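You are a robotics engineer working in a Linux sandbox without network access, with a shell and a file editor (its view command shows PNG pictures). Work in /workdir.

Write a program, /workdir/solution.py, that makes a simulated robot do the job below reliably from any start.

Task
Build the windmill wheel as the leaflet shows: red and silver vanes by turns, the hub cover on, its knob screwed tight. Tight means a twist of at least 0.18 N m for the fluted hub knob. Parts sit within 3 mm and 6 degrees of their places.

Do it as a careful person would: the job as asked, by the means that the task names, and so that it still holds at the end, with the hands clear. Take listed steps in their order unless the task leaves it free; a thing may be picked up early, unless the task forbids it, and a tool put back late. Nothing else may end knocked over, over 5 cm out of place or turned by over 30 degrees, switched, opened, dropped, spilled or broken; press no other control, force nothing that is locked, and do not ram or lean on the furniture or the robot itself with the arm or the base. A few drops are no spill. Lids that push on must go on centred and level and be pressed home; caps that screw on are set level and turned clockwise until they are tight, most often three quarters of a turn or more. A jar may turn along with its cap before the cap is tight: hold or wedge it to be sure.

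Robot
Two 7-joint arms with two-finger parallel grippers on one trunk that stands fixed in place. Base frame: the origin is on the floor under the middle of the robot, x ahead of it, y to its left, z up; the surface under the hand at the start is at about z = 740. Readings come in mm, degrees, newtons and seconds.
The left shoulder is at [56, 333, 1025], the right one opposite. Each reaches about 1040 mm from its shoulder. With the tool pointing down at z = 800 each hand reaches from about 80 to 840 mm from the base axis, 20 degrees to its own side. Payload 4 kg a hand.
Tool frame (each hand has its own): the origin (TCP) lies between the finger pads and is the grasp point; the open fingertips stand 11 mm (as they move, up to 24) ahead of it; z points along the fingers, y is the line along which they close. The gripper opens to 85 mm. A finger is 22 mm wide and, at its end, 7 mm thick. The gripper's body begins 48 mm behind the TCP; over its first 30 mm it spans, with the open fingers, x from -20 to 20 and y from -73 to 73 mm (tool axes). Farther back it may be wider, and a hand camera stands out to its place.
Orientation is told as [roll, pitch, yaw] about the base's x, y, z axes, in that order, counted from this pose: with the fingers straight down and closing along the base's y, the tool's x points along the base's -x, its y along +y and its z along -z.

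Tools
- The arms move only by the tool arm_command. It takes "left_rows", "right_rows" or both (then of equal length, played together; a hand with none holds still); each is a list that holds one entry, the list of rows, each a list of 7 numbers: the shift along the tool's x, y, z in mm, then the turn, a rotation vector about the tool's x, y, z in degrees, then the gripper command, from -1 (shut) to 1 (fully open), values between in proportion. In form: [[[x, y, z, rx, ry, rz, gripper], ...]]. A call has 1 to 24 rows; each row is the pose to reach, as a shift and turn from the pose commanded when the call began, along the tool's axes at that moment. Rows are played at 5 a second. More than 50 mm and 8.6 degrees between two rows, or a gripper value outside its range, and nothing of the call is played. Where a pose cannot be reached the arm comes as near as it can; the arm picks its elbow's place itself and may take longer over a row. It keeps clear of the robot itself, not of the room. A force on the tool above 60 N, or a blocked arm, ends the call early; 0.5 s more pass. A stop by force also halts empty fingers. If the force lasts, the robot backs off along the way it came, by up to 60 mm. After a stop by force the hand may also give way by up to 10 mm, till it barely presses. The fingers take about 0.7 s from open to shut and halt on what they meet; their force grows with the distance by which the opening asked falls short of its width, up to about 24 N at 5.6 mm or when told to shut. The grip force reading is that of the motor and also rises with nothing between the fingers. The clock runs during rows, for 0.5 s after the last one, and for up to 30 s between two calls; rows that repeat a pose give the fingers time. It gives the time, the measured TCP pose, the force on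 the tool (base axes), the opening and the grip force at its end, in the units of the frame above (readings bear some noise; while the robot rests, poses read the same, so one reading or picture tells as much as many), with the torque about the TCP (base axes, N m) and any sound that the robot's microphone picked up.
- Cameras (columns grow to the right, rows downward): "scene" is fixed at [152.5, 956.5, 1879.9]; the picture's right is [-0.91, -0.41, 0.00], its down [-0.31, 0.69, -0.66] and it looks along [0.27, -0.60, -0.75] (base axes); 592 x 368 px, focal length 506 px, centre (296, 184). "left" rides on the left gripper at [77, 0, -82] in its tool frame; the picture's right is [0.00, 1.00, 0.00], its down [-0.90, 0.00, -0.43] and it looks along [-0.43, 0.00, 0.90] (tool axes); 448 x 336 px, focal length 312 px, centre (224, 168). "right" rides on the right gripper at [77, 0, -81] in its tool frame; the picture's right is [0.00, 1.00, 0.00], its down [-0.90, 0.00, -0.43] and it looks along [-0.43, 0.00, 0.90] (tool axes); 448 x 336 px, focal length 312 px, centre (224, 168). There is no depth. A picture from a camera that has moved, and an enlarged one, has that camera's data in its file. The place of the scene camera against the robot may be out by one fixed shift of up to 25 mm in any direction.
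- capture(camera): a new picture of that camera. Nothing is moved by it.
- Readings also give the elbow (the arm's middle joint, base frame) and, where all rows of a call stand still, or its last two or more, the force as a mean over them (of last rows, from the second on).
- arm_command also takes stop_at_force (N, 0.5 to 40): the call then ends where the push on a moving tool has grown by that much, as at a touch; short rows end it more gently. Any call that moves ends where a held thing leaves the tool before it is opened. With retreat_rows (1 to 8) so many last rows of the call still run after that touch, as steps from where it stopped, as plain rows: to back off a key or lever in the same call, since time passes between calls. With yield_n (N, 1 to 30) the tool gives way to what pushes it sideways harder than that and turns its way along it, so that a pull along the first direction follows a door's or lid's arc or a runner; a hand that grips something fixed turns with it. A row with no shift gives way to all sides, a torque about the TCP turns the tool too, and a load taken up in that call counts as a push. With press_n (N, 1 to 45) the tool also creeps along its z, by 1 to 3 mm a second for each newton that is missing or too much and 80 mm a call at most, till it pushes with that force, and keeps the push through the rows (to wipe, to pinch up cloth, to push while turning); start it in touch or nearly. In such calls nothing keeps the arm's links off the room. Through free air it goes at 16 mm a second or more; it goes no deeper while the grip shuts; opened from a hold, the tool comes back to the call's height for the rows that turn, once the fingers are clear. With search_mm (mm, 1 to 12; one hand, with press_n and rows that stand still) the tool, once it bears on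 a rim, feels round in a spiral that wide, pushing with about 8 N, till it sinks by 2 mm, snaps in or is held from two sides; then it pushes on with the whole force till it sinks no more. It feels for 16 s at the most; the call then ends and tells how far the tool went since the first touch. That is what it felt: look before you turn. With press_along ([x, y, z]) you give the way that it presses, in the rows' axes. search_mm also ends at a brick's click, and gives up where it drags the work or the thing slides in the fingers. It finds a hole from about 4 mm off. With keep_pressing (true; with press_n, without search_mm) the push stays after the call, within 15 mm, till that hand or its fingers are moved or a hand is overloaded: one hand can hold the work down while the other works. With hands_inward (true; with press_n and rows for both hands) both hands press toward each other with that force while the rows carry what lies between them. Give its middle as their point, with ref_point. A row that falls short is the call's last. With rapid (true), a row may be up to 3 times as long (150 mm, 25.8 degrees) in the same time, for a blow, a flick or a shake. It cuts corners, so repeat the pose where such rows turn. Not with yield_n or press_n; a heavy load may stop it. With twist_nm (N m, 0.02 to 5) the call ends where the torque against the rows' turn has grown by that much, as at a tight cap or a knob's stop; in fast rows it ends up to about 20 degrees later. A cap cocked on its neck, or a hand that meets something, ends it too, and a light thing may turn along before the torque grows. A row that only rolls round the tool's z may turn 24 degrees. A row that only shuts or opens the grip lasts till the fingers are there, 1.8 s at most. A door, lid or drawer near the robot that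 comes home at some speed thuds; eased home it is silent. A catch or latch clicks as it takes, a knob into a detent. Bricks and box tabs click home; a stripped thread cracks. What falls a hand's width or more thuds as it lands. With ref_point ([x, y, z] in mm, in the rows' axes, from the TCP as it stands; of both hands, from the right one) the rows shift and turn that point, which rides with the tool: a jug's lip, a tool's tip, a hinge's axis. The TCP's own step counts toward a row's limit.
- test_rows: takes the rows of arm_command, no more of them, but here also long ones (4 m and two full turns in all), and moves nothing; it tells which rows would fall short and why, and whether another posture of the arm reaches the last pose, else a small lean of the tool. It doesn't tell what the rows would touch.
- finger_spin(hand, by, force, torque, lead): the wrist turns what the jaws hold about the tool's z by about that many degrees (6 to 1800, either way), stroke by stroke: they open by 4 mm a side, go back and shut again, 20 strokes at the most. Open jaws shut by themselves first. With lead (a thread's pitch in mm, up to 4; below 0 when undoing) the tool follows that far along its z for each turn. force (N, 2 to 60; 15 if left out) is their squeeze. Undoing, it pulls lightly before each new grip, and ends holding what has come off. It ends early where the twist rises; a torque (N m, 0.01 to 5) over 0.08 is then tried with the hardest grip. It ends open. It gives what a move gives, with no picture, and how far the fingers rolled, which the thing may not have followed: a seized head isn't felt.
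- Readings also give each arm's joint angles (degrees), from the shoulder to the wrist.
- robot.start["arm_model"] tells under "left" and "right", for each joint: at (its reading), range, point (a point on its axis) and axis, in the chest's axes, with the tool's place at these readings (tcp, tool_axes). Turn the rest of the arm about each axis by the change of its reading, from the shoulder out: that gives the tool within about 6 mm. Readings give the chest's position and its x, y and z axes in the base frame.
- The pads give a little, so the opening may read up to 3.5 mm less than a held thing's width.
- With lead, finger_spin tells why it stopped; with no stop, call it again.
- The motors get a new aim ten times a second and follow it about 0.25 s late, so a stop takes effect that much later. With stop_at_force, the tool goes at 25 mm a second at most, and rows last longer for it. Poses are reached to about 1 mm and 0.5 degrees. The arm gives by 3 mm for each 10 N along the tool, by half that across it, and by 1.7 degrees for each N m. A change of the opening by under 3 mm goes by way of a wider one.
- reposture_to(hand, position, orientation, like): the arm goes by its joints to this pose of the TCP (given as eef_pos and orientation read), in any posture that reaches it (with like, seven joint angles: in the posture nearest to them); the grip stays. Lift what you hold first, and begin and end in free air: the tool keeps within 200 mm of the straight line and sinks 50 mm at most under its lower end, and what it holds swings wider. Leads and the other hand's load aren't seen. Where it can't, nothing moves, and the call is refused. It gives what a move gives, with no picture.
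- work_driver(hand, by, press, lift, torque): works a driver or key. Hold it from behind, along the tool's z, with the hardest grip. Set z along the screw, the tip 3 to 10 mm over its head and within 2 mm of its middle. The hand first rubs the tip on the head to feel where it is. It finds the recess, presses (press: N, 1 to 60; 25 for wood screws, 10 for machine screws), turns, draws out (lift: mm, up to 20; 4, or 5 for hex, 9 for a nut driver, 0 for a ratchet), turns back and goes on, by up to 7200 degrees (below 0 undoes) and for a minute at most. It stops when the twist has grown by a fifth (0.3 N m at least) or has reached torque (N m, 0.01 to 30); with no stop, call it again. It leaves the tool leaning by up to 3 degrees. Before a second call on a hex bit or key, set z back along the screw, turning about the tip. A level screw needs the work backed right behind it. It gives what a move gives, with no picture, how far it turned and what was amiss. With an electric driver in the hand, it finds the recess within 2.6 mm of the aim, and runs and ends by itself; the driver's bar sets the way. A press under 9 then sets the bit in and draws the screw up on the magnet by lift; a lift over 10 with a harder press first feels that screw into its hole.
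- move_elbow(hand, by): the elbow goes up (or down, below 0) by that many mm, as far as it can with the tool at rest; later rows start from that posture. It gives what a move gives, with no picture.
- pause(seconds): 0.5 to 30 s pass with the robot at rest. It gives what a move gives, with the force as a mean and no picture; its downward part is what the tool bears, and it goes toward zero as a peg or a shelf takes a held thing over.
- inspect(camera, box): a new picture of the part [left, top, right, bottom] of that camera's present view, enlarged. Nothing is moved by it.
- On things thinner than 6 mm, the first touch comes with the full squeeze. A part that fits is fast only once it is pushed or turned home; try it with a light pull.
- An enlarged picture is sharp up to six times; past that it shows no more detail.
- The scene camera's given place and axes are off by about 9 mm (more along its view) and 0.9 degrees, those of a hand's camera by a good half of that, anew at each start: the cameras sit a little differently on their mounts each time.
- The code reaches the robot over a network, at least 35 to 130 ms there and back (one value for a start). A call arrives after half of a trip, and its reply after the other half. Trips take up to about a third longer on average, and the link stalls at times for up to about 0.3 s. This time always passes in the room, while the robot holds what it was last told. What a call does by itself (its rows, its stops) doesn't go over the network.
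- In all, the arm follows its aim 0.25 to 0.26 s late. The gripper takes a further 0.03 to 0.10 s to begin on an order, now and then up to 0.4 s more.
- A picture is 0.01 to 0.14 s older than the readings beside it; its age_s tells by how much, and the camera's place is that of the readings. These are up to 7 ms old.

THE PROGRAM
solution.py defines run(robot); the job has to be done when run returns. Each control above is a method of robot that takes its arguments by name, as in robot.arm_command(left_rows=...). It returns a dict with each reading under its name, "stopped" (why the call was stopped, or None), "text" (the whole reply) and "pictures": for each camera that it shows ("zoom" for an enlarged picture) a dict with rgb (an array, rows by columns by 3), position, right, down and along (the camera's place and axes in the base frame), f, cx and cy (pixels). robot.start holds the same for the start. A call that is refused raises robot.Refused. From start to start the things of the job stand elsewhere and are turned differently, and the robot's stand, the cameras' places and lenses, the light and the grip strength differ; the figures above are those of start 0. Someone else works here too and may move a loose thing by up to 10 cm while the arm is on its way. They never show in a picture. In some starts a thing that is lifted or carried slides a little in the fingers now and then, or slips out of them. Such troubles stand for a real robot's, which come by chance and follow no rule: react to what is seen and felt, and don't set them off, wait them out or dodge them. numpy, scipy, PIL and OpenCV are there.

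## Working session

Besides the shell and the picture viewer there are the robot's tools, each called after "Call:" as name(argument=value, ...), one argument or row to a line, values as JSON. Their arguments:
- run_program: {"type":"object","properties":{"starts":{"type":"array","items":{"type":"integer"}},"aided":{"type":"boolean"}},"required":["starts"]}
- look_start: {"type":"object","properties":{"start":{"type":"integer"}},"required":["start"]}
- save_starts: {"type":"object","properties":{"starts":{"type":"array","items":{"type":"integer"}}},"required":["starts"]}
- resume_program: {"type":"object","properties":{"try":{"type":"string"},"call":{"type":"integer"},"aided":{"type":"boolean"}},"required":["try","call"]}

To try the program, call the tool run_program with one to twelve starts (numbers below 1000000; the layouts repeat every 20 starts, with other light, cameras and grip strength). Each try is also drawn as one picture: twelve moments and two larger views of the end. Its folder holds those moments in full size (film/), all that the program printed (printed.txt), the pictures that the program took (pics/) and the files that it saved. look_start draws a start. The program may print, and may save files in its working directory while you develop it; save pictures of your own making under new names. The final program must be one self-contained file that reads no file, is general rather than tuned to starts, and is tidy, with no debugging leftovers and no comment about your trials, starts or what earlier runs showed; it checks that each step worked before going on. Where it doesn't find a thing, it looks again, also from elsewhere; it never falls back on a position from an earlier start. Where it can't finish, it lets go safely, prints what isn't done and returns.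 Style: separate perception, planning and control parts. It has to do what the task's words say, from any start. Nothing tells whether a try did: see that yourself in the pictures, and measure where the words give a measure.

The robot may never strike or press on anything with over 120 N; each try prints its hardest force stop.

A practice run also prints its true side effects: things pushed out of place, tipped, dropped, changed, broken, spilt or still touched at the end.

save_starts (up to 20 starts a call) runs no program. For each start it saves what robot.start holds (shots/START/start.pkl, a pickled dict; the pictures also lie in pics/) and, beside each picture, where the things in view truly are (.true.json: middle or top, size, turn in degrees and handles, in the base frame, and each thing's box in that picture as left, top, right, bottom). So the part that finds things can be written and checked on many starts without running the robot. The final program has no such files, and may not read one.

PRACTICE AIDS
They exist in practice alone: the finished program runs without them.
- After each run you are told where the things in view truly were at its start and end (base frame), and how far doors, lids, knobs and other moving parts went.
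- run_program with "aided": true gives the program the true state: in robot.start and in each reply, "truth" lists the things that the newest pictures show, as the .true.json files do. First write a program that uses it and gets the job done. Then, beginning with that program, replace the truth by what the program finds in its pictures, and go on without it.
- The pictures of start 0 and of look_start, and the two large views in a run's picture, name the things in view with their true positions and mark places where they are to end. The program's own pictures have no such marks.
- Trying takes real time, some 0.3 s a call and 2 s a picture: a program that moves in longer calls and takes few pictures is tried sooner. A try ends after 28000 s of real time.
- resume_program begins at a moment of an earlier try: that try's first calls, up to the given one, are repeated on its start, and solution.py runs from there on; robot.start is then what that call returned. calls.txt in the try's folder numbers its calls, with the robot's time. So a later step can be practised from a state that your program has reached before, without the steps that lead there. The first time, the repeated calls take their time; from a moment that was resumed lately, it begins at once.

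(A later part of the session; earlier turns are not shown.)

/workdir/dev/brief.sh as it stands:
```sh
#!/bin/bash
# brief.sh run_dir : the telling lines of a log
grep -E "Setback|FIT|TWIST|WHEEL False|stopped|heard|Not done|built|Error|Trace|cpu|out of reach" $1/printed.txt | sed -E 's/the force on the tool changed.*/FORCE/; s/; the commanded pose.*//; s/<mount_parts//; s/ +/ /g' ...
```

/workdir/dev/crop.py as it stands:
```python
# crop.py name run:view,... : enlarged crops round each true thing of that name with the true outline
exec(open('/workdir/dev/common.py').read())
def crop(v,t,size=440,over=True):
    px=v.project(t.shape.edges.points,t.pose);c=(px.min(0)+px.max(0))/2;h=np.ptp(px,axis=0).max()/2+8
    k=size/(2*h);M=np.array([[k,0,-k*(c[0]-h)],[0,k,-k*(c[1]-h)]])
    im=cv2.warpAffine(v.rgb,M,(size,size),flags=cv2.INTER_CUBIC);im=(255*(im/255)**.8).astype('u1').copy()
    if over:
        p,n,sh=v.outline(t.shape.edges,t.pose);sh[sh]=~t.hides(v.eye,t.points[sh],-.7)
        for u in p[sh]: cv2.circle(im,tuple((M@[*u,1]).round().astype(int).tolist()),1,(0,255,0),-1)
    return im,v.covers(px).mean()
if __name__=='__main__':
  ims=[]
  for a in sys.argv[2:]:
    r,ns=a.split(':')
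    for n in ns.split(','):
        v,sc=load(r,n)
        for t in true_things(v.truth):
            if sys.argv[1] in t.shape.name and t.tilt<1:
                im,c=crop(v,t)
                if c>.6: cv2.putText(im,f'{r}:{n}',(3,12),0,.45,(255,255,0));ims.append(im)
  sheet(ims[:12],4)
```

Call:
run_program(
  starts=[2,0,12],
  aided=true,
)

```text
start 2: the program ran to its end; ended at 499 s after 271 calls; force stops 0; side effects: none; picture: runs/011_start2/film.png
truly, at the start (base frame, mm): windmill wheel frame middle [597.0, 33.0, 771.0], turned -176.0 degrees; silver windmill vane middle [455.0, 491.0, 754.0], turned 107.0 degrees; red windmill vane middle [545.0, 255.0, 756.0], turned 4.0 degrees; silver windmill vane middle [539.0, 339.0, 756.0], turned 4.0 degrees; red windmill vane middle [531.0, -212.0, 756.0], turned 1.0 degrees; silver windmill vane middle [562.0, 470.0, 756.0], turned -98.0 degrees; red windmill vane middle [686.0, 348.0, 756.0], turned 4.0 degrees; silver windmill vane middle [525.0, -455.0, 754.0], turned -69.0 degrees; red windmill vane middle [532.0, -296.0, 756.0], turned 1.0 degrees; windmill hub cover middle [681.0, -270.0, 754.0], turned -180.0 degrees; fluted hub knob middle [687.0, 232.0, 756.0], turned 114.0 degrees; windmill vane tray middle [617.0, 344.0, 747.0], turned -86.0 degrees; windmill parts tray middle [611.0, -294.0, 747.0], turned -89.0 degrees
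truly, at the end (base frame, mm): windmill wheel frame middle [597.0, 28.0, 771.0], turned -176.0 degrees; silver windmill vane middle [604.0, -61.0, 760.0], turned -86.0 degrees; red windmill vane middle [656.0, 96.0, 760.0], turned 49.0 degrees; silver windmill vane middle [508.0, 23.0, 760.0], turned -177.0 degrees; red windmill vane middle [530.0, 87.0, 760.0], turned 139.0 degrees; red windmill vane middle [539.0, -39.0, 760.0], turned -131.0 degrees; silver windmill vane middle [592.0, 118.0, 760.0], turned 93.0 degrees; red windmill vane middle [665.0, -30.0, 760.0], turned -41.0 degrees; windmill hub cover middle [597.0, 29.0, 782.0], turned -169.0 degrees; fluted hub knob middle [687.0, 232.0, 756.0], turned 115.0 degrees; windmill vane tray middle [617.0, 344.0, 747.0], turned -86.0 degrees; windmill parts tray middle [611.0, -294.0, 747.0], turned -89.0 degrees
w -1.0 tilt 0.1 ERR [-1.2  0.8  4.9] dyaw 0.0 true tilt 0
[257] 472s l travel<send<view_from n14 [670.9 198.  837.7] f-1 l0 w85.4 F[-0.3 -0.2  0.1] sw13 q[  7  54 -13  60  11  67 -18]
[258] view 77 left view_from<close_view<reach_for
      FIT track_part 0.58/65 knob [688.4 230.3 746.9] yaw -9.6 tilt 6.9 ERR [ 0.4 -0.6  2.8] dyaw 0.0 true tilt 0
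Setback: the knob does not lie as it was seen before
[259] 476s l travel<send<view_from n14 [ 684.7  266.4 1013. ] f-90 l25 w85.4 F[ 0.3 -0.2  0.6] sw41 q[-20  54 -45  42  10  89  81]
[260] view 78 left view_from<overhead_views<look_for
      SEEN 0.79/64 knob [685.6 233.  749.7] yaw -0.7 tilt 0.1 ERR [-1.4  1.   5.7] dyaw 0.0 true tilt 0
[261] 480s l travel<send<view_from n14 [670.7 197.4 839.1] f-1 l0 w85.4 F[-0.5 -0.2 -0.1] sw11 q[  7  54 -12  61  11  66 -18]
[262] view 79 left view_from<close_view<reach_for
      FIT track_part 0.57/66 knob [688.1 229.6 746.7] yaw -3.6 tilt 8.6 ERR [ 0.2 -0.9  2.6] dyaw 0.0 true tilt 0
Setback: the knob does not lie as it was seen before
[263] 484s l travel<send<view_from n14 [ 687.2  266.8 1011.7] f-90 l25 w85.4 F[-0.4 -0.1  0.3] sw41 q[-19  54 -44  42  10  89  82]
[264] view 80 left view_from<overhead_views<look_for
      SEEN 0.79/64 knob [685.5 233.  749.4] yaw -0.7 tilt 0.1 ERR [-1.5  1.   5.4] dyaw 0.0 true tilt 0
[265] 488s l travel<send<view_from n14 [670.9 197.6 840. ] f-1 l0 w85.4 F[-0.2  0.8 -1.1] sw11 q[  7  54 -12  60  11  67 -18]
[266] view 81 left view_from<close_view<reach_for
      FIT track_part 0.58/67 knob [689.1 230.  747.1] yaw -4.9 tilt 9.5 ERR [ 0.7 -0.6  2.9] dyaw 0.0 true tilt 0
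Setback: the knob does not lie as it was seen before
[267] 492s l travel<send<view_from n14 [ 685.3  268.1 1012.9] f-90 l26 w85.4 F[ 0.  -0.5 -0.8] sw40 q[-20  54 -44  43   9  89  82]
[268] view 82 left view_from<overhead_views<look_for
      SEEN 0.79/64 knob [685.5 232.5 749.6] yaw -0.4 tilt 0.1 ERR [-1.5  0.5  5.6] dyaw 0.0 true tilt 0
[269] 496s l travel<send<view_from n14 [670.4 197.8 837.6] f-0 l0 w85.4 F[0.2 0.4 0.4] sw12 q[  7  54 -12  60  10  66 -18]
[270] view 83 left view_from<close_view<reach_for
      FIT track_part 0.55/65 knob [687.8 229.7 746.8] yaw 0.0 tilt 8.2 ERR [ 0.2 -0.7  2.7] dyaw 0.0 true tilt 0
Setback: the knob does not lie as it was seen before
[271] 499s l travel<park<withdraw n12 [398.8 522.3 961.8] f0 l0 w85.4 F[-0.5 -0.8 -0.8] sw6 q[-40  17 -13 103   5  60  25]
Not done: setting the knob on; screwing the knob tight; the last check
cpu 45 views 84

start 0: the program ran to its end; ended at 501 s after 276 calls; force stops 0; side effects: none; picture: runs/011_start0/film.png
truly, at the start (base frame, mm): windmill wheel frame middle [579.0, 12.0, 771.0], turned -84.0 degrees; silver windmill vane middle [562.0, 466.0, 755.0], turned 120.0 degrees; red windmill vane middle [517.0, 251.0, 756.0], turned 0.0 degrees; silver windmill vane middle [517.0, 335.0, 756.0], turned 0.0 degrees; red windmill vane middle [581.0, -204.0, 757.0], turned 156.0 degrees; silver windmill vane middle [742.0, 431.0, 756.0], turned -178.0 degrees; red windmill vane middle [664.0, 335.0, 756.0], turned 0.0 degrees; silver windmill vane middle [493.0, -433.0, 756.0], turned 61.0 degrees; red windmill vane middle [501.0, -309.0, 756.0], turned 0.0 degrees; windmill hub cover middle [733.0, -327.0, 755.0], turned 90.0 degrees; fluted hub knob middle [645.0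, 187.0, 754.0], turned -113.0 degrees; windmill parts tray middle [580.0, -308.0, 747.0], turned -90.0 degrees
truly, at the end (base frame, mm): windmill wheel frame middle [539.0, 66.0, 771.0], turned -127.0 degrees; silver windmill vane middle [611.0, 12.0, 760.0], turned -37.0 degrees; red windmill vane middle [552.0, -23.0, 760.0], turned -81.0 degrees; silver windmill vane middle [485.0, -6.0, 760.0], turned -127.0 degrees; red windmill vane middle [526.0, 154.0, 760.0], turned 99.0 degrees; silver windmill vane middle [467.0, 119.0, 760.0], turned 144.0 degrees; red windmill vane middle [450.0, 53.0, 760.0], turned -172.0 degrees; silver windmill vane middle [593.0, 137.0, 760.0], turned 53.0 degrees; red windmill vane middle [628.0, 78.0, 760.0], turned 8.0 degrees; windmill hub cover middle [580.0, -299.0, 755.0], turned 108.0 degrees; fluted hub knob middle [645.0, 192.0, 752.0], turned -113.0 degrees; windmill parts tray middle [428.0, -329.0, 747.0], turned -72.0 degrees; windmill vane tray middle [597.0, 344.0, 747.0], turned -91.0 degrees
] yaw 0.1 tilt 0.0 ERR [-0.2 -0.2  0.6] dyaw 0.0 true tilt 0
[262] 477s r move<reach_for<mount_parts n4 [ 580.1 -301.   807.4] f0 l0 w68.5 F[-1.1 -0.3  0. ] sw4 q[ 8 44  7 89 -7 48  2]
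[263] view 64 right reach_for<mount_parts
      FIT track_part 0.92/79 hub cover [ 579.7 -300.2  745.5] yaw 0.4 tilt 0.1 ERR [-0.3 -0.2  0.5] dyaw 0.0 true tilt 0
[264] 478s r move<take<mount_parts n2 [ 580.4 -299.8  799.8] f0 l0 w52.2 F[ 0.4 -0.8  0.1] sw4 q[ 8 44  7 90 -7 46  2]
[265] 480s r feel_toward<take<mount_parts n8 [ 579.9 -300.2  775. ] f1 l0 w52.2 F[-0.5  1.  -1. ] sw3 q[ 7 47  7 90 -7 43  3]
[266] 482s r set_opening<take<mount_parts n1 [ 580.6 -299.8  777.2] f1 l0 w32.3 F[-0.1 -0.1  3. ] sw3 q[ 7 46  7 90 -7 43  3]
[267] 484s r move<rise<take n7 [ 579.5 -300.   844.4] f0 l0 w32.3 F[-0.4  0.3 -2.2] sw3 q[ 8 40  8 88 -6 52  2]
[268] 487s r travel<send<line_up n9 [582.6  14.5 844.3] f29 l1 w32.3 F[-1.2 -1.  -2.7] sw2 q[33 53  0 60 -1 67 -4]
[269] view 65 right line_up<insert<mount_parts
      FIT measure_load 0.41/64 hub cover [584.2  16.5 808.2] yaw 28.6 tilt 7.3 ERR [1.1 0.7 1.1] dyaw 0.0 true tilt 12
Setback: the hub cover cannot be made out in the fingers
[270] 490s r travel<send<lay_down n9 [ 581.  -300.6  846.4] f-0 l0 w32.3 F[ 0.4 -0.2 -1.1] sw4 q[ 8 40  8 87 -6 53  2]
[271] 494s r feel_toward<set_down<lay_down n17 [ 581.3 -299.2  784.3] f-0 l0 w32.3 F[-0.1  0.5  0.5] sw4 q[ 8 46  7 90 -7 44  3] stopped in row 15 (right hand): the force on the tool changed by as much as was asked; the commanded pose now lies on the row's line, as far along as 
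[272] 496s r set_opening<let_go<set_down n1 [ 579.8 -300.6  784.2] f-0 l0 w46.7 F[ 0.2 -0.3 -0.5] sw3 q[ 7 46  7 90 -7 44  3]
[273] 497s r move<rise<free_hands n6 [ 580.2 -300.6  834.1] f0 l0 w46.7 F[0.9 0.4 0. ] sw4 q[ 8 41  8 88 -6 51  2]
[274] 499s r travel<send<view_from n2 [ 564.5 -334.4  838.6] f0 l0 w85.3 F[-0.6  0.4 -0.1] sw3 q[ 4 39  7 92 -6 50  6]
[275] view 66 right view_from<close_view<reach_for
      FIT track_part 0.19/92 hub cover [ 581.3 -299.5  750.3] yaw -12.9 tilt 0.4 ERR [ 1.4 -0.6  5.3] dyaw 0.0 true tilt 0
      SEEN 0.96/90 hub cover [ 579.5 -298.6  745.6] yaw -0.1 tilt 0.0 ERR [-0.5  0.4  0.6] dyaw 0.0 true tilt 0
Setback: the hub cover does not lie as it was seen before
[276] 501s r travel<park<withdraw n8 [ 400.4 -519.4  960.3] f-0 l0 w85.3 F[ 0.6 -0.6 -0.1] sw2 q[-20  16  11 104  -3  60  32]
Not done: the hub cover; setting the knob on; screwing the knob tight; the last check
cpu 29 views 67

start 12: the program ran to its end; ended at 536 s after 261 calls; force stops 0; side effects: none; picture: runs/011_start12/film.png
truly, at the start (base frame, mm): windmill wheel frame middle [720.0, -82.0, 771.0], turned -93.0 degrees; silver windmill vane middle [601.0, 404.0, 752.0], turned 144.0 degrees; red windmill vane middle [617.0, 138.0, 756.0], turned -6.0 degrees; silver windmill vane middle [606.0, 256.0, 756.0], turned 97.0 degrees; red windmill vane middle [535.0, -247.0, 752.0], turned 84.0 degrees; silver windmill vane middle [780.0, 289.0, 756.0], turned -6.0 degrees; red windmill vane middle [771.0, 206.0, 756.0], turned -6.0 degrees; silver windmill vane middle [610.0, -470.0, 756.0], turned -7.0 degrees; red windmill vane middle [620.0, -387.0, 756.0], turned -7.0 degrees; windmill hub cover middle [745.0, -443.0, 754.0],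 turned -6.0 degrees; fluted hub knob middle [757.0, 132.0, 756.0], turned -76.0 degrees; windmill vane tray middle [703.0, 213.0, 747.0], turned -96.0 degrees; windmill parts tray middle [697.0, -396.0, 747.0], turned -97.0 degrees
truly, at the end (base frame, mm): windmill wheel frame middle [715.0, -85.0, 771.0], turned -92.0 degrees; silver windmill vane middle [625.0, -82.0, 760.0], turned 178.0 degrees; red windmill vane middle [654.0, -20.0, 760.0], turned 133.0 degrees; silver windmill vane middle [804.0, -89.0, 760.0], turned -3.0 degrees; red windmill vane middle [780.0, -25.0, 760.0], turned 43.0 degrees; silver windmill vane middle [718.0, 4.0, 760.0], turned 88.0 degrees; red windmill vane middle [776.0, -151.0, 760.0], turned -47.0 degrees; silver windmill vane middle [712.0, -175.0, 760.0], turned -92.0 degrees; red windmill vane middle [649.0, -146.0, 760.0], turned -137.0 degrees; windmill hub cover middle [715.0, -86.0, 782.0], turned 35.0 degrees; fluted hub knob middle [715.0, -85.0, 811.0], turned -57.0 degrees; windmill parts tray middle [697.0, -396.0, 747.0], turned -97.0 degrees
t hand fell short of its aim
[248] 498s l travel<park<send n18 [400.4 519.4 960.7] f-0 l0 w0.0 F[ 0.2 -0.4 -0.4] sw3 q[-19  16  14 105  -4  60  34]
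[249] 499s r travel<send<screw_knob n2 [713.9 -85.4 875.4] f90 l0 w59.8 F[ 0.   1.7 -0.6] sw22 q[ 16  67 -21  26  19  89  65]
[250] view 61 right wheel_now<screw_knob
      WHEEL True wheel frame [715.  -85.1 740. ] yaw -2.1 tilt 0.0 ERR [-0.  -0.1  0.4] dyaw -0.1 true tilt 0 (0.85, 129)
[251] 504s l travel<screw_knob n19 [ 548.8 -128.5  873. ] f19 l43 w0.0 F[ 0.5 -0.2 -0.4] sw17 q[ 72  56  22  69  30  54 -96] left hand out of reach, approached as far as the arm can: row 18 (row 18: the arm would meet the other arm; short by 13.0 mm and 2.0 degrees)
Setback: the left hand fell short of its aim
[252] 509s l travel<park<send n18 [404.  518.5 957.5] f-0 l0 w0.0 F[ 0.2  0.4 -0.2] sw3 q[-20  17  12 104  -4  59  33]
[253] 510s r travel<send<screw_knob n2 [714.8 -84.2 875.4] f90 l0 w59.8 F[-0.3 -0.5  0.1] sw24 q[ 17  67 -20  25  19  89  64]
[254] view 62 right wheel_now<screw_knob
      WHEEL True wheel frame [714.9 -85.5 740. ] yaw -2.1 tilt 0.0 ERR [-0.1 -0.5  0.4] dyaw -0.1 true tilt 0 (0.84, 130)
[255] 515s l travel<screw_knob n19 [ 549.8 -122.9  873.5] f18 l42 w0.0 F[ 0.1 -0.2  0. ] sw15 q[ 71  55  21  70  31  54 -96] left hand out of reach, approached as far as the arm can: row 18 (row 18: the arm would meet the other arm; short by 22.0 mm and 3.0 degrees)
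Setback: the left hand fell short of its aim
[256] 520s l travel<park<send n18 [402.1 518.2 959.6] f-0 l0 w0.0 F[-0.9 -1.1 -0.5] sw3 q[-19  16  12 105  -4  59  34]
[257] 522s r travel<send<screw_knob n2 [714.1 -85.4 875.8] f90 l0 w59.8 F[1.  0.  0.5] sw24 q[ 17  67 -20  26  19  89  64]
[258] view 63 right wheel_now<screw_knob
      WHEEL True wheel frame [715.  -85.2 740. ] yaw -2.1 tilt 0.0 ERR [ 0.  -0.2  0.4] dyaw -0.1 true tilt 0 (0.84, 132)
[259] 527s l travel<screw_knob n19 [ 547.9 -128.9  871.5] f19 l43 w0.0 F[-0.3  0.7  0.2] sw17 q[ 72  56  23  69  30  53 -96] left hand out of reach, approached as far as the arm can: row 18 (row 18: the arm would meet the other arm; short by 13.0 mm and 2.0 degrees)
Setback: the left hand fell short of its aim
[260] 532s l travel<park<withdraw n18 [403.1 515.9 957.1] f0 l0 w0.0 F[ 0.  -0.6 -0.3] sw3 q[-20  17  12 104  -4  59  33]
[261] 536s r travel<park<withdraw n17 [ 399.9 -521.9  958.1] f0 l0 w59.8 F[-0.5 -0.5 -0.5] sw2 q[-30  17  -1 104   0  59  30]
Not done: screwing the knob tight; the last check
cpu 26 views 64
```

```bash
cd /workdir && dev/brief.sh runs/011_start0 150 | grep -v "FIT.*vane" | head -70; python dev/crop.py knob 11.2:77,78 11.12:$(grep -B1 "FIT.*knob" runs/011_start12/printed.txt | grep -o "view [0-9]*" | cut -c6- | paste -sd,),61
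```

```text
[6] move_elbow {'hand': 'left', 'by': 200} None ['left hand out of reach, approached as far as the arm can: row 1']
[46] 99s l feel_toward<insert n8 [622.2 16. 790.9] f7 l1 w13.7 F[-1.6 -1. 0. ] sw11 q[ 36 60 15 58 -14 64 -28] stopped in row 6 (left hand): FORCE
[47] 102s l press<insert n10 [620.5 16.7 784.6] f7 l1 w13.7 F[-0.8 0.3 1.1] sw12 q[ 36 60 15 59 -14 63 -28] the left tool went since the first touch: 
[65] 132s r feel_toward<insert n8 [573.7 57. 794.2] f96 l0 w14.0 F[-0.9 -1.9 0.4] sw16 q[ 31 60 -16 56 15 65 51] stopped in row 5 (right hand): FORCE
[66] 135s r press<insert n10 [574.2 57.4 788.5] f96 l1 w14.0 F[-0.6 0. 0.7] sw16 q[ 30 61 -16 56 15 65 52] the right tool went since the first touch: 
[87] 178s l feel_toward<insert n8 [528.2 6.8 794.6] f-174 l24 w13.8 F[-1.2 0. -0.1] sw7 q[38 45 -9 98 51 33 88] stopped in row 4 (left hand): FORCE
[88] 182s l press<insert n10 [526.6 6.8 788.3] f-174 l24 w13.8 F[-0.2 -0.8 1.2] sw7 q[39 45 -9 99 51 32 86] the left tool went since the first touch: 
[106] 211s l feel_toward<insert n8 [583.7 -31.1 788.7] f-84 l0 w13.8 F[0.4 0.4 0. ] sw8 q[32 59 -7 59 7 63 45] stopped in row 6 (left hand): FORCE
[124] 243s r feel_toward<insert n8 [541.2 42.9 786.1] f141 l10 w14.3 F[-0.1 0.1 1. ] sw16 q[ 34 56 -18 70 29 58 81] stopped in row 7 (right hand): FOR
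[141] 270s r feel_toward<insert n8 [606.3 46.4 789.6] f51 l1 w13.7 F[-0.5 -0.8 -1.4] sw5 q[33 62 -2 50 2 67 16] stopped in row 5 (right hand): FORCE
[160] 320s l feel_toward<insert n8 [553.2 -20.1 783.3] f-129 l0 w14.0 F[0.8 0.3 0.3] sw18 q[ 26 57 -19 68 18 58 82] stopped in row 7 (left hand): FORC
[177] 346s l feel_toward<insert n8 [616.8 -12.6 789.4] f-39 l1 w13.8 F[-0.8 -0.7 0. ] sw1 q[32 60 2 55 -2 64 9] stopped in row 5 (left hand): FORCE
[178] 350s l press<insert n10 [614.7 -12.9 783.4] f-39 l1 w13.8 F[-0.3 -0.4 0.3] sw1 q[32 60 2 56 -2 62 8] the left tool went since the first touch: [
 FIT track_part 0.95/90 hub cover [ 732.9 -326.5 745.1] yaw -1.1 tilt 0.0 ERR [-0.1 0.5 0.1] dyaw 0.0 true tilt 0
 FIT track_part 0.71/79 hub cover [ 733.2 -326.7 746.3] yaw -7.5 tilt 0.1 ERR [0.2 0.3 1.3] dyaw 0.0 true tilt 0
 FIT measure_load 0.35/56 hub cover [577.5 13.6 818.3] yaw 28.8 tilt 2.9 ERR [-0. -0.2 9.3] dyaw 0.0 true tilt 13
Setback: the hub cover cannot be made out in the fingers
[195] 379s r feel_toward<set_down<lay_down n17 [ 580.2 -300.7 780.6] f-0 l1 w32.5 F[-0.7 -0.5 0.8] sw6 q[ 9 46 10 91 -10 44 5] stopped in row 15 (righ
 FIT track_part 0.95/90 hub cover [ 577.7 -300.3 745.4] yaw 1.7 tilt 0.1 ERR [-0.4 0.7 0.4] dyaw 0.0 true tilt 0
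 FIT track_part 0.83/81 hub cover [ 577.8 -300.4 745.9] yaw -2.4 tilt 0.1 ERR [-0.2 0.6 0.9] dyaw 0.0 true tilt 0
 FIT measure_load 0.38/64 hub cover [582.4 15.8 809.3] yaw 28.7 tilt 6.3 ERR [0.5 1.2 1.3] dyaw 0.0 true tilt 13
Setback: the hub cover cannot be made out in the fingers
[209] 401s r feel_toward<set_down<lay_down n16 [ 581.3 -299.8 782.8] f0 l0 w32.5 F[-0.3 0.3 0.3] sw5 q[ 8 46 9 90 -9 44 4] stopped in row 14 (right ha
 FIT track_part 0.64/91 hub cover [ 580.8 -299.8 747.3] yaw -2.3 tilt 0.1 ERR [0.8 0.2 2.3] dyaw 0.0 true tilt 0
 FIT track_part 0.88/79 hub cover [ 580.1 -299.4 745.6] yaw 0.5 tilt 0.0 ERR [0.1 0.6 0.6] dyaw 0.0 true tilt 0
 FIT measure_load 0.38/66 hub cover [582.8 16.1 808.7] yaw 28.7 tilt 6.6 ERR [0.9 0.4 0.7] dyaw 0.0 true tilt 12
Setback: the hub cover cannot be made out in the fingers
[223] 423s r feel_toward<set_down<lay_down n17 [ 581.1 -300.4 785.3] f-0 l0 w32.6 F[1.3 0.4 0.5] sw5 q[ 8 46 8 90 -8 44 3] stopped in row 15 (right ha
 FIT track_part 0.16/92 hub cover [ 582.5 -301.7 752.5] yaw -17.6 tilt 0.5 ERR [ 2.4 -0.7 7.5] dyaw 0.0 true tilt 0
Setback: the hub cover does not lie as it was seen before
 FIT track_part 0.96/90 hub cover [ 579.8 -300.1 745.6] yaw 0.0 tilt 0.0 ERR [-0.2 0.9 0.6] dyaw 0.0 true tilt 0
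 FIT track_part 0.72/80 hub cover [ 580. -300.2 746.3] yaw -5.5 tilt 0.1 ERR [-0. 0.8 1.3] dyaw 0.0 true tilt 0
 FIT measure_load 0.37/64 hub cover [580.6 16.1 810. ] yaw 28.8 tilt 3.5 ERR [-0.8 0.6 3. ] dyaw 0.0 true tilt 12
Setback: the hub cover cannot be made out in the fingers
[239] 446s r feel_toward<set_down<lay_down n17 [ 581.3 -299.2 782.8] f-0 l0 w32.4 F[ 0.8 -0.5 0.2] sw4 q[ 8 46 8 90 -8 44 3] stopped in row 15 (right 
 FIT track_part 0.28/92 hub cover [ 582.1 -299.5 749.1] yaw -11.5 tilt 0.2 ERR [ 1.1 -0.6 4.1] dyaw 0.0 true tilt 0
Setback: the hub cover does not lie as it was seen before
 FIT track_part 0.97/90 hub cover [ 580.4 -298.9 745.5] yaw 0.1 tilt 0.0 ERR [-0.6 0.1 0.5] dyaw 0.0 true tilt 0
 FIT track_part 0.92/78 hub cover [ 580.5 -298.9 745.3] yaw -0.0 tilt 0.1 ERR [-0.5 0.1 0.3] dyaw 0.0 true tilt 0
 FIT measure_load 0.37/65 hub cover [582.9 15.7 809.2] yaw 28.6 tilt 7.0 ERR [0.9 1. 1.1] dyaw 0.0 true tilt 12
Setback: the hub cover cannot be made out in the fingers
[255] 470s r feel_toward<set_down<lay_down n16 [ 580.9 -300.3 784. ] f0 l0 w32.3 F[-0.2 -0.9 0.1] sw4 q[ 8 46 7 90 -7 44 3] stopped in row 14 (right h
 FIT track_part 0.35/91 hub cover [ 581. -300.9 748.7] yaw -0.3 tilt 0.2 ERR [ 1. -0.9 3.7] dyaw 0.0 true tilt 0
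Setback: the hub cover does not lie as it was seen before
 FIT track_part 0.97/91 hub cover [ 579.8 -300.2 745.6] yaw 0.1 tilt 0.0 ERR [-0.2 -0.2 0.6] dyaw 0.0 true tilt 0
 FIT track_part 0.92/79 hub cover [ 579.7 -300.2 745.5] yaw 0.4 tilt 0.1 ERR [-0.3 -0.2 0.5] dyaw 0.0 true tilt 0
 FIT measure_load 0.41/64 hub cover [584.2 16.5 808.2] yaw 28.6 tilt 7.3 ERR [1.1 0.7 1.1] dyaw 0.0 true tilt 12
Setback: the hub cover cannot be made out in the fingers
[271] 494s r feel_toward<set_down<lay_down n17 [ 581.3 -299.2 784.3] f-0 l0 w32.3 F[-0.1 0.5 0.5] sw4 q[ 8 46 7 90 -7 44 3] stopped in row 15 (right h
 FIT track_part 0.19/92 hub cover [ 581.3 -299.5 750.3] yaw -12.9 tilt 0.4 ERR [ 1.4 -0.6 5.3] dyaw 0.0 true tilt 0
Setback: the hub cover does not lie as it was seen before
Not done: the hub cover; setting the knob on; screwing the knob tight; the last check
cpu 29 views 67
```

View /workdir/v/a.png

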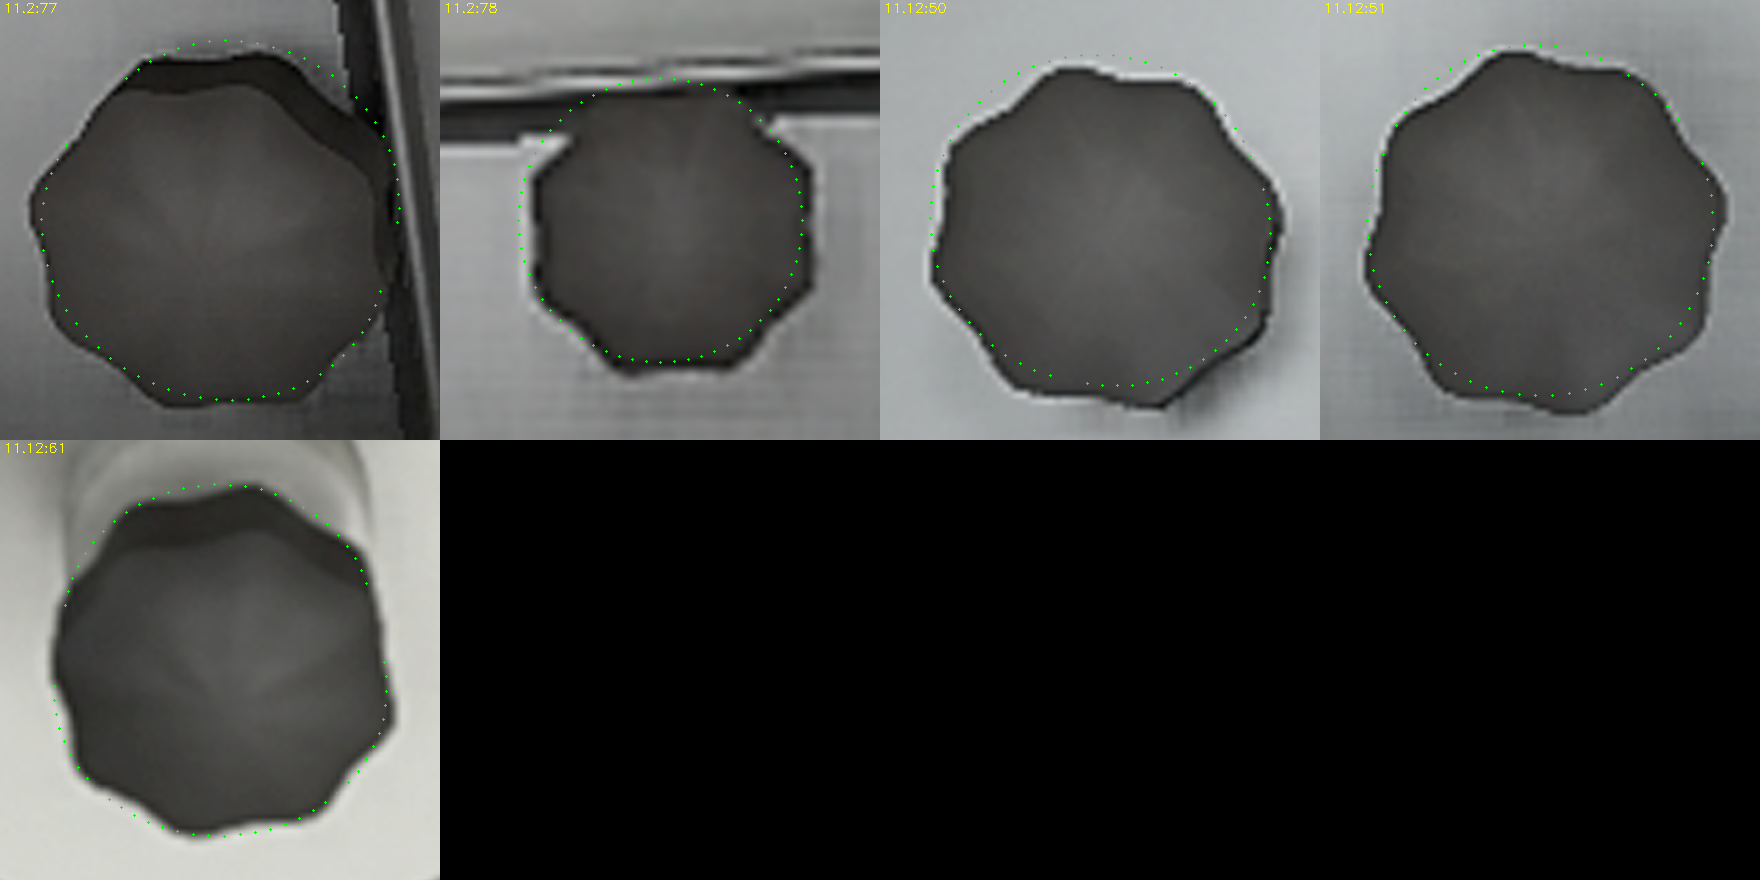

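```bash
cd /workdir && wc -l src/*.py && cat src/1_geometry.py src/2_models.py
```

```text
  132 src/1_geometry.py
  249 src/2_models.py
  436 src/3_perception.py
  307 src/4_planning.py
  155 src/5_control.py
  340 src/6_job.py
 1619 total
"""Builds the windmill wheel: silver vanes, red vanes, hub cover, knob.

The file has six parts: geometry, part models, perception, planning, control
and the job itself. Units are mm, degrees, N and N m; poses are 4 x 4 matrices
in the base frame.
"""
import itertools
from collections import namedtuple
from contextlib import suppress
from dataclasses import dataclass
from functools import cached_property, lru_cache, partial

import cv2
import numpy as np
from scipy.ndimage import map_coordinates
from scipy.optimize import least_squares, linear_sum_assignment
from scipy.spatial import ConvexHull, Delaunay, KDTree
from scipy.spatial.transform import Rotation

# =============================================================================
# Geometry
# =============================================================================

X, Y, Z = np.eye(3)
inv = np.linalg.inv
norm = np.linalg.norm


def make_pose(position=(0, 0, 0), axes=np.eye(3)):
    pose = np.eye(4)
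    pose[:3, :3], pose[:3, 3] = axes, position
    return pose


def shift(x, y, z):
    return make_pose((x, y, z))


def turn(vector):
    """The rotation about the origin that a rotation vector gives."""
    return make_pose(axes=Rotation.from_rotvec(vector, degrees=True).as_matrix())


def turn_about(point, vector):
    return shift(*point) @ turn(vector) @ shift(*-np.asarray(point))


def level_pose(position, yaw=0.0):
    return shift(*position) @ turn(yaw * Z)


def raised(pose, height):
    return shift(0, 0, height) @ pose


def place(pose):
    return pose[:3, 3].copy()


def apply(pose, points):
    return np.asarray(points, float) @ pose[:3, :3].T + pose[:3, 3]


def unit(vectors):
    return vectors / (norm(vectors, axis=-1, keepdims=True) + 1e-12)


def heading(angle):
    """Level unit vectors at these angles from the x axis."""
    angle = np.radians(angle)
    return np.stack([np.cos(angle), np.sin(angle), np.zeros_like(angle)], -1)


def bearing(vector):
    return np.degrees(np.arctan2(vector[1], vector[0]))


def wrap(angle, period=360.0):
    return (angle + period / 2) % period - period / 2


def angle_between(a, b):
    return np.degrees(np.arccos(np.clip(unit(a) @ unit(b), -1, 1)))


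def swing(a, b):
    """The shortest rotation vector that takes direction a to direction b."""
    return unit(np.cross(a, b)) * angle_between(a, b)


def rotation_vector(pose):
    return Rotation.from_matrix(pose[:3, :3]).as_rotvec(degrees=True)


def yaw_of(pose):
    return bearing(pose[:3, 0])


def tilt_of(pose):
    return angle_between(pose[:3, 2], Z)


def distance(a, b):
    return norm(place(a) - place(b))


def level_distance(a, b):
    return norm(a[:2, 3] - b[:2, 3])


def turn_between(a, b):
    return norm(rotation_vector(inv(a) @ b))


def turned_like(pose, other, period):
    """The pose, turned about its own z by whole periods to come nearest to the other's yaw."""
    gap = yaw_of(other) - yaw_of(pose)
    return pose @ turn((gap - wrap(gap, period) if period else gap) * Z)


def blend(a, b, share):
    axes = a @ turn(share * rotation_vector(inv(a) @ b))
    return make_pose(place(a) + share * (place(b) - place(a)), axes[:3, :3])


def grid(xs, ys, zs):
    return np.stack(np.meshgrid(xs, ys, zs, indexing="ij"), -1).reshape(-1, 3).astype(float)


def dot(a, b):
    return np.einsum("...i,...i->...", a, b)


# =============================================================================
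# Part models
# =============================================================================

TABLE = 740.0
TRAY_FLOOR, TRAY_RIM = TABLE + 4, TABLE + 14

# Heights in the wheel count from its foot.
RING_TOP, RING_MIDDLE = 8.0, 114.0
POCKET_FLOOR, POCKET_MIDDLE, HUB_TOP = 8.0, 46.0, 16.0
COVER_SEAT, KNOB_SEAT, THREAD_START, STUD_TOP = 32.0, 52.0, 59.0, 63.0
THREAD_PITCH = 1.25

# A tone tells how the inner side of an edge differs from what lies around it:
# in which colour channel, and whether it is higher (1), lower (-1) or either.
LIGHTNESS, REDNESS, YELLOWNESS = range(3)
TONES = [(LIGHTNESS, -1), (LIGHTNESS, 1), (LIGHTNESS, 0), (REDNESS, 1), (YELLOWNESS, 1),
         (YELLOWNESS, 1)]
DARK, BRIGHT, GREY, RED, WOOD, BROWN = range(len(TONES))

# Points along edges, each with the edge's direction and its two faces' normals.
Edges = namedtuple("Edges", "points along face side tone")


@dataclass(eq=False)
class Shape:
    """The edges by which a thing is seen and the convex solids that it fills."""
    name: str
    edges: Edges
    solids: list
    spots: list = ()  # points on its faces, each with its tone
    period: float = 360.0  # the turn after which it looks the same, 0 if round
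    spot_share: float = 0.45  # the share of the spots that must show in their tone

    @cached_property
    def radius(self):
        return norm(self.edges.points, axis=1).max()

    @cached_property
    def middle(self):
        return (self.edges.points.min(0) + self.edges.points.max(0)) / 2

    @cached_property
    def sparse_edges(self):
        chosen = np.unique(np.linspace(0, len(self.edges.tone) - 1, 140).astype(int))
        return select(self.edges, chosen)


@dataclass(eq=False)
class Thing:
    shape: Shape
    pose: np.ndarray

    @property
    def points(self):
        return apply(self.pose, self.shape.edges.points)

    @property
    def middle(self):
        return apply(self.pose, self.shape.middle)

    def heights_over_faces(self, points):
        local = apply(inv(self.pose), points)
        return [local @ solid[:, :3].T + solid[:, 3] for solid in self.shape.solids]

    def contains(self, points, margin=0.0):
        return np.any([h.max(-1) < margin for h in self.heights_over_faces(points)], axis=0)

    def touches(self, other, margin):
        if distance(self.pose, other.pose) > self.shape.radius + other.shape.radius + margin:
            return False
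        return (self.contains(other.points, margin).any()
                or other.contains(self.points, margin).any())

    def hides(self, eye, points, margin):
        hidden = np.zeros(len(points), bool)
        for start, end in zip(self.heights_over_faces(eye), self.heights_over_faces(points)):
            start, end = start - margin, end - margin
            crossing = np.abs(start) / (np.abs(start - end) + 1e-9)
            enters = np.where(start > 0, np.where(end > 0, 2, crossing), 0).max(1)
            leaves = np.where(end > 0, np.minimum(crossing, 1), 1).min(1)
            hidden |= enters < leaves
        return hidden


def join(edge_sets):
    return Edges(*(np.concatenate(column) for column in zip(*edge_sets)))


def select(edges, chosen):
    return Edges(*(column[chosen] for column in edges))


def moved(pose, edges):
    axes = pose[:3, :3].T
    return Edges(apply(pose, edges.points), edges.along @ axes, edges.face @ axes,
                 edges.side @ axes, edges.tone)


def edge(start, end, face, side, tone, spacing):
    start, end = np.asarray(start, float), np.asarray(end, float)
    count = max(1, round(norm(end - start) / spacing))
    points = start + np.outer((np.arange(count) + 0.5) / count, end - start)
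    vectors = (np.tile(vector, (count, 1)) for vector in (unit(end - start), face, side))
    return Edges(points, *vectors, np.full(count, tone))


def rim(outline, height, tone, spacing, face=Z):
    """The edges round a level face: anticlockwise for a body, clockwise for a hole."""
    corners = outline + height * Z
    return join(edge(a, b, face, unit(np.cross(b - a, Z)), tone, spacing)
                for a, b in zip(corners, np.roll(corners, -1, 0)))


def prism(outline, bottom, top, tone, spacing):
    """The edges of an upright prism; only sharp corners give upright edges."""
    sides = unit(np.cross(np.roll(outline, -1, 0) - outline, Z))
    uprights = [edge(corner + bottom * Z, corner + top * Z, before, after, tone, spacing)
                for corner, before, after in zip(outline, np.roll(sides, 1, 0), sides)
                if before @ after < 0.5 and top - bottom > spacing]
    return join([rim(outline, top, tone, spacing),
                 rim(outline, bottom, tone, spacing, -Z), *uprights])


def printed(outline, tone, spacing):
    """The edges of a flat figure, which show from every side."""
    edges = rim(outline, 0, tone, spacing)
    return edges._replace(side=0.01 * edges.side - Z)


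def solid(outline, bottom, top, pose=np.eye(4)):
    corners = np.vstack([outline + bottom * Z, outline + top * Z])
    return np.unique(ConvexHull(apply(pose, corners)).equations.round(5), axis=0)


def circle(radius, corners):
    return radius * heading((np.arange(corners) + 0.5) * 360 / corners)


def polygon(*corners):
    return np.array([(x, y, 0) for x, y in corners], float)


def rectangle(x0, x1, y0, y1):
    return polygon((x0, y0), (x1, y0), (x1, y1), (x0, y1))


def wheel_shape():
    """The frame, with a pocket on its x axis."""
    spoke = join(edge((74, 4 * way, 6), (100, 4 * way, 6), Z, way * Y, DARK, 3) for way in (-1, 1))
    pocket = rim(rectangle(32.9, 59.3, -8.25, 8.25)[::-1], HUB_TOP, BRIGHT, 4)
    sector = join([pocket, moved(turn(22.5 * Z), spoke)])
    edges = [prism(circle(123.05, 96), 0, RING_TOP, DARK, 4),
             rim(circle(105.1, 64)[::-1], RING_TOP, DARK, 5),
             rim(circle(66.3, 16), HUB_TOP, BROWN, 3),
             *(moved(turn(45 * k * Z), sector) for k in range(8))]
    solids = [solid(circle(122, 32), 0, 5), solid(circle(66.3, 16), 0, HUB_TOP),
              solid(circle(4.3, 8), 0, STUD_TOP)]
    spots = [(HUB_TOP * Z + 22 * heading(angle), BROWN) for angle in range(0, 360, 90)]
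    spots += [(RING_TOP * Z + RING_MIDDLE * heading(angle), DARK) for angle in range(22, 360, 45)]
    return Shape("wheel frame", join(edges), solids, spots, 45, 0.6)


def vane_shape(name, tone):
    """A vane, counted from the foot of its wooden block, with x along the blade."""
    block = rectangle(-11.7, 12, -6.9, 6.9)
    tip = [(99.8 - 5.5 * share ** 2, 35.15 * share) for share in np.linspace(-1, 1, 7)]
    blade = polygon((12, -9.37), *tip, (12, 9.37))
    pitched = shift(0, 0, 14.5) @ turn(14.44 * X)
    edges = join([prism(block, 0, 24, WOOD, 3), moved(pitched, printed(blade, tone, 3))])
    x, z = edges.points[:, 0], edges.points[:, 2]
    free = (np.abs(x - 12) > 0.1) | (z > 17)
    solids = [solid(block, 0, 24), solid(blade, -0.6, 0.6, pitched)]
    spots = [((x, 0, 20), WOOD) for x in (0, -6, 6)]
    spots += [(point, tone) for point in apply(pitched, polygon((50, 0), (80, -18), (80, 18)))]
    return Shape(name, select(edges, free), solids, spots, spot_share=0.8)


def cover_shape():
    plate, boss = circle(60.1, 72), circle(16.6, 24)
    edges = [prism(plate, 0, 3.3, BRIGHT, 5), rim(boss, 20, GREY, 5),
             rim(circle(4.5, 12)[::-1], 20, BRIGHT, 3)]
    solids = [solid(plate[::3], 0, 3.3), solid(boss, 0, 20)]
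    return Shape("hub cover", join(edges), solids, [(p + 3 * Z, BRIGHT) for p in circle(48, 8)], 0)


def knob_shape():
    head, collar = circle(15.5, 32), circle(10, 16)
    edges = [prism(head, 10, 24, DARK, 2), rim(collar, 0, DARK, 4, -Z)]
    solids = [solid(head[::2], 10, 24), solid(collar, 0, 10)]
    return Shape("knob", join(edges), solids, [(p + 17 * Z, DARK) for p in circle(9, 4)], 0)


def leaflet_shape():
    """The leaning sheet, counted from the middle of its foot, with x to its back."""
    sheet = rectangle(-210, 210, 0, 297)
    figures = [(126, 63, 52, 52), (-25, 69, 58, 44), (-152, 187, 45, 34)]
    edges = [printed(sheet, BRIGHT, 10)]
    edges += [printed(circle(1, 24) * (a, b, 0) + (x, y, 0), DARK, 20) for x, y, a, b in figures]
    leaning = turn(-90 * Z) @ turn(63 * X)
    profile = polygon((0, 0), (193, 0), (135, 265))
    spots = [(point, BRIGHT) for point in apply(leaning, grid([-190, -90, 60, 190], [22], [0]))]
    return Shape("leaflet", moved(leaning, join(edges)), [solid(profile, -210, 210, turn(90 * X))],
                 spots)


def assembly_shape(things):
    """Several things as one shape, with what can be seen of them from above."""
    def uncovered(points, owner):
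        return ~np.any([thing.hides(5000 * Z, points, 1) for thing in things if thing is not owner], 0)

    edges = [select(moved(thing.pose, thing.shape.edges), uncovered(thing.points, thing))
             for thing in things]
    spots = [(apply(thing.pose, point), tone) for thing in things for point, tone in thing.shape.spots[::3]
             if uncovered(apply(thing.pose, [point]), thing)[0]]
    solids = [faces @ inv(thing.pose) for thing in things for faces in thing.shape.solids]
    return Shape("wheel", join(edges), solids, spots, spot_share=0.75)


def fingertip(opening):
    """How far the fingertips stand ahead of the TCP."""
    return np.interp(opening, [21, 42, 64, 85], [24, 22.2, 18, 10.8])


@lru_cache(maxsize=None)
def hand_shape(opening, with_body=True):
    """The gripper in its tool frame, from profiles in the plane of the fingers."""
    gap, tip = opening / 2, fingertip(opening)
    pad = rectangle(gap, gap + 7.5, tip - 38, tip)
    back = polygon((gap + 5, tip - 50), (gap + 25, tip - 50), (gap + 13, tip - 19),
                   (gap + 5, tip - 19))
    links = polygon((5, -85), (55 + gap / 2.4, -85), (gap + 33, tip - 52), (gap + 14, tip - 37),
                    (gap + 1, tip - 37))
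    profiles = [(outline * (way, 1, 1), -half, half) for way in (-1, 1)
                for outline, half in ((pad, 11), (back, 10), (links, 20))]
    if with_body:
        profiles += [(rectangle(-46, 46, -330, -78), -46, 46),
                     (rectangle(-52, 52, -125, -70), 46, 104)]
    upright = make_pose(axes=np.column_stack([Y, Z, X]))
    edges = moved(upright, join(prism(*profile, DARK, 8) for profile in profiles))
    return Shape("hand", edges, [solid(*profile, upright) for profile in profiles])


WHEEL, COVER, KNOB, LEAFLET = wheel_shape(), cover_shape(), knob_shape(), leaflet_shape()
SILVER_VANE, RED_VANE = vane_shape("silver vane", GREY), vane_shape("red vane", RED)
VANES = (SILVER_VANE, RED_VANE)
PARTS = (*VANES, COVER, KNOB)  # in the leaflet's order
```

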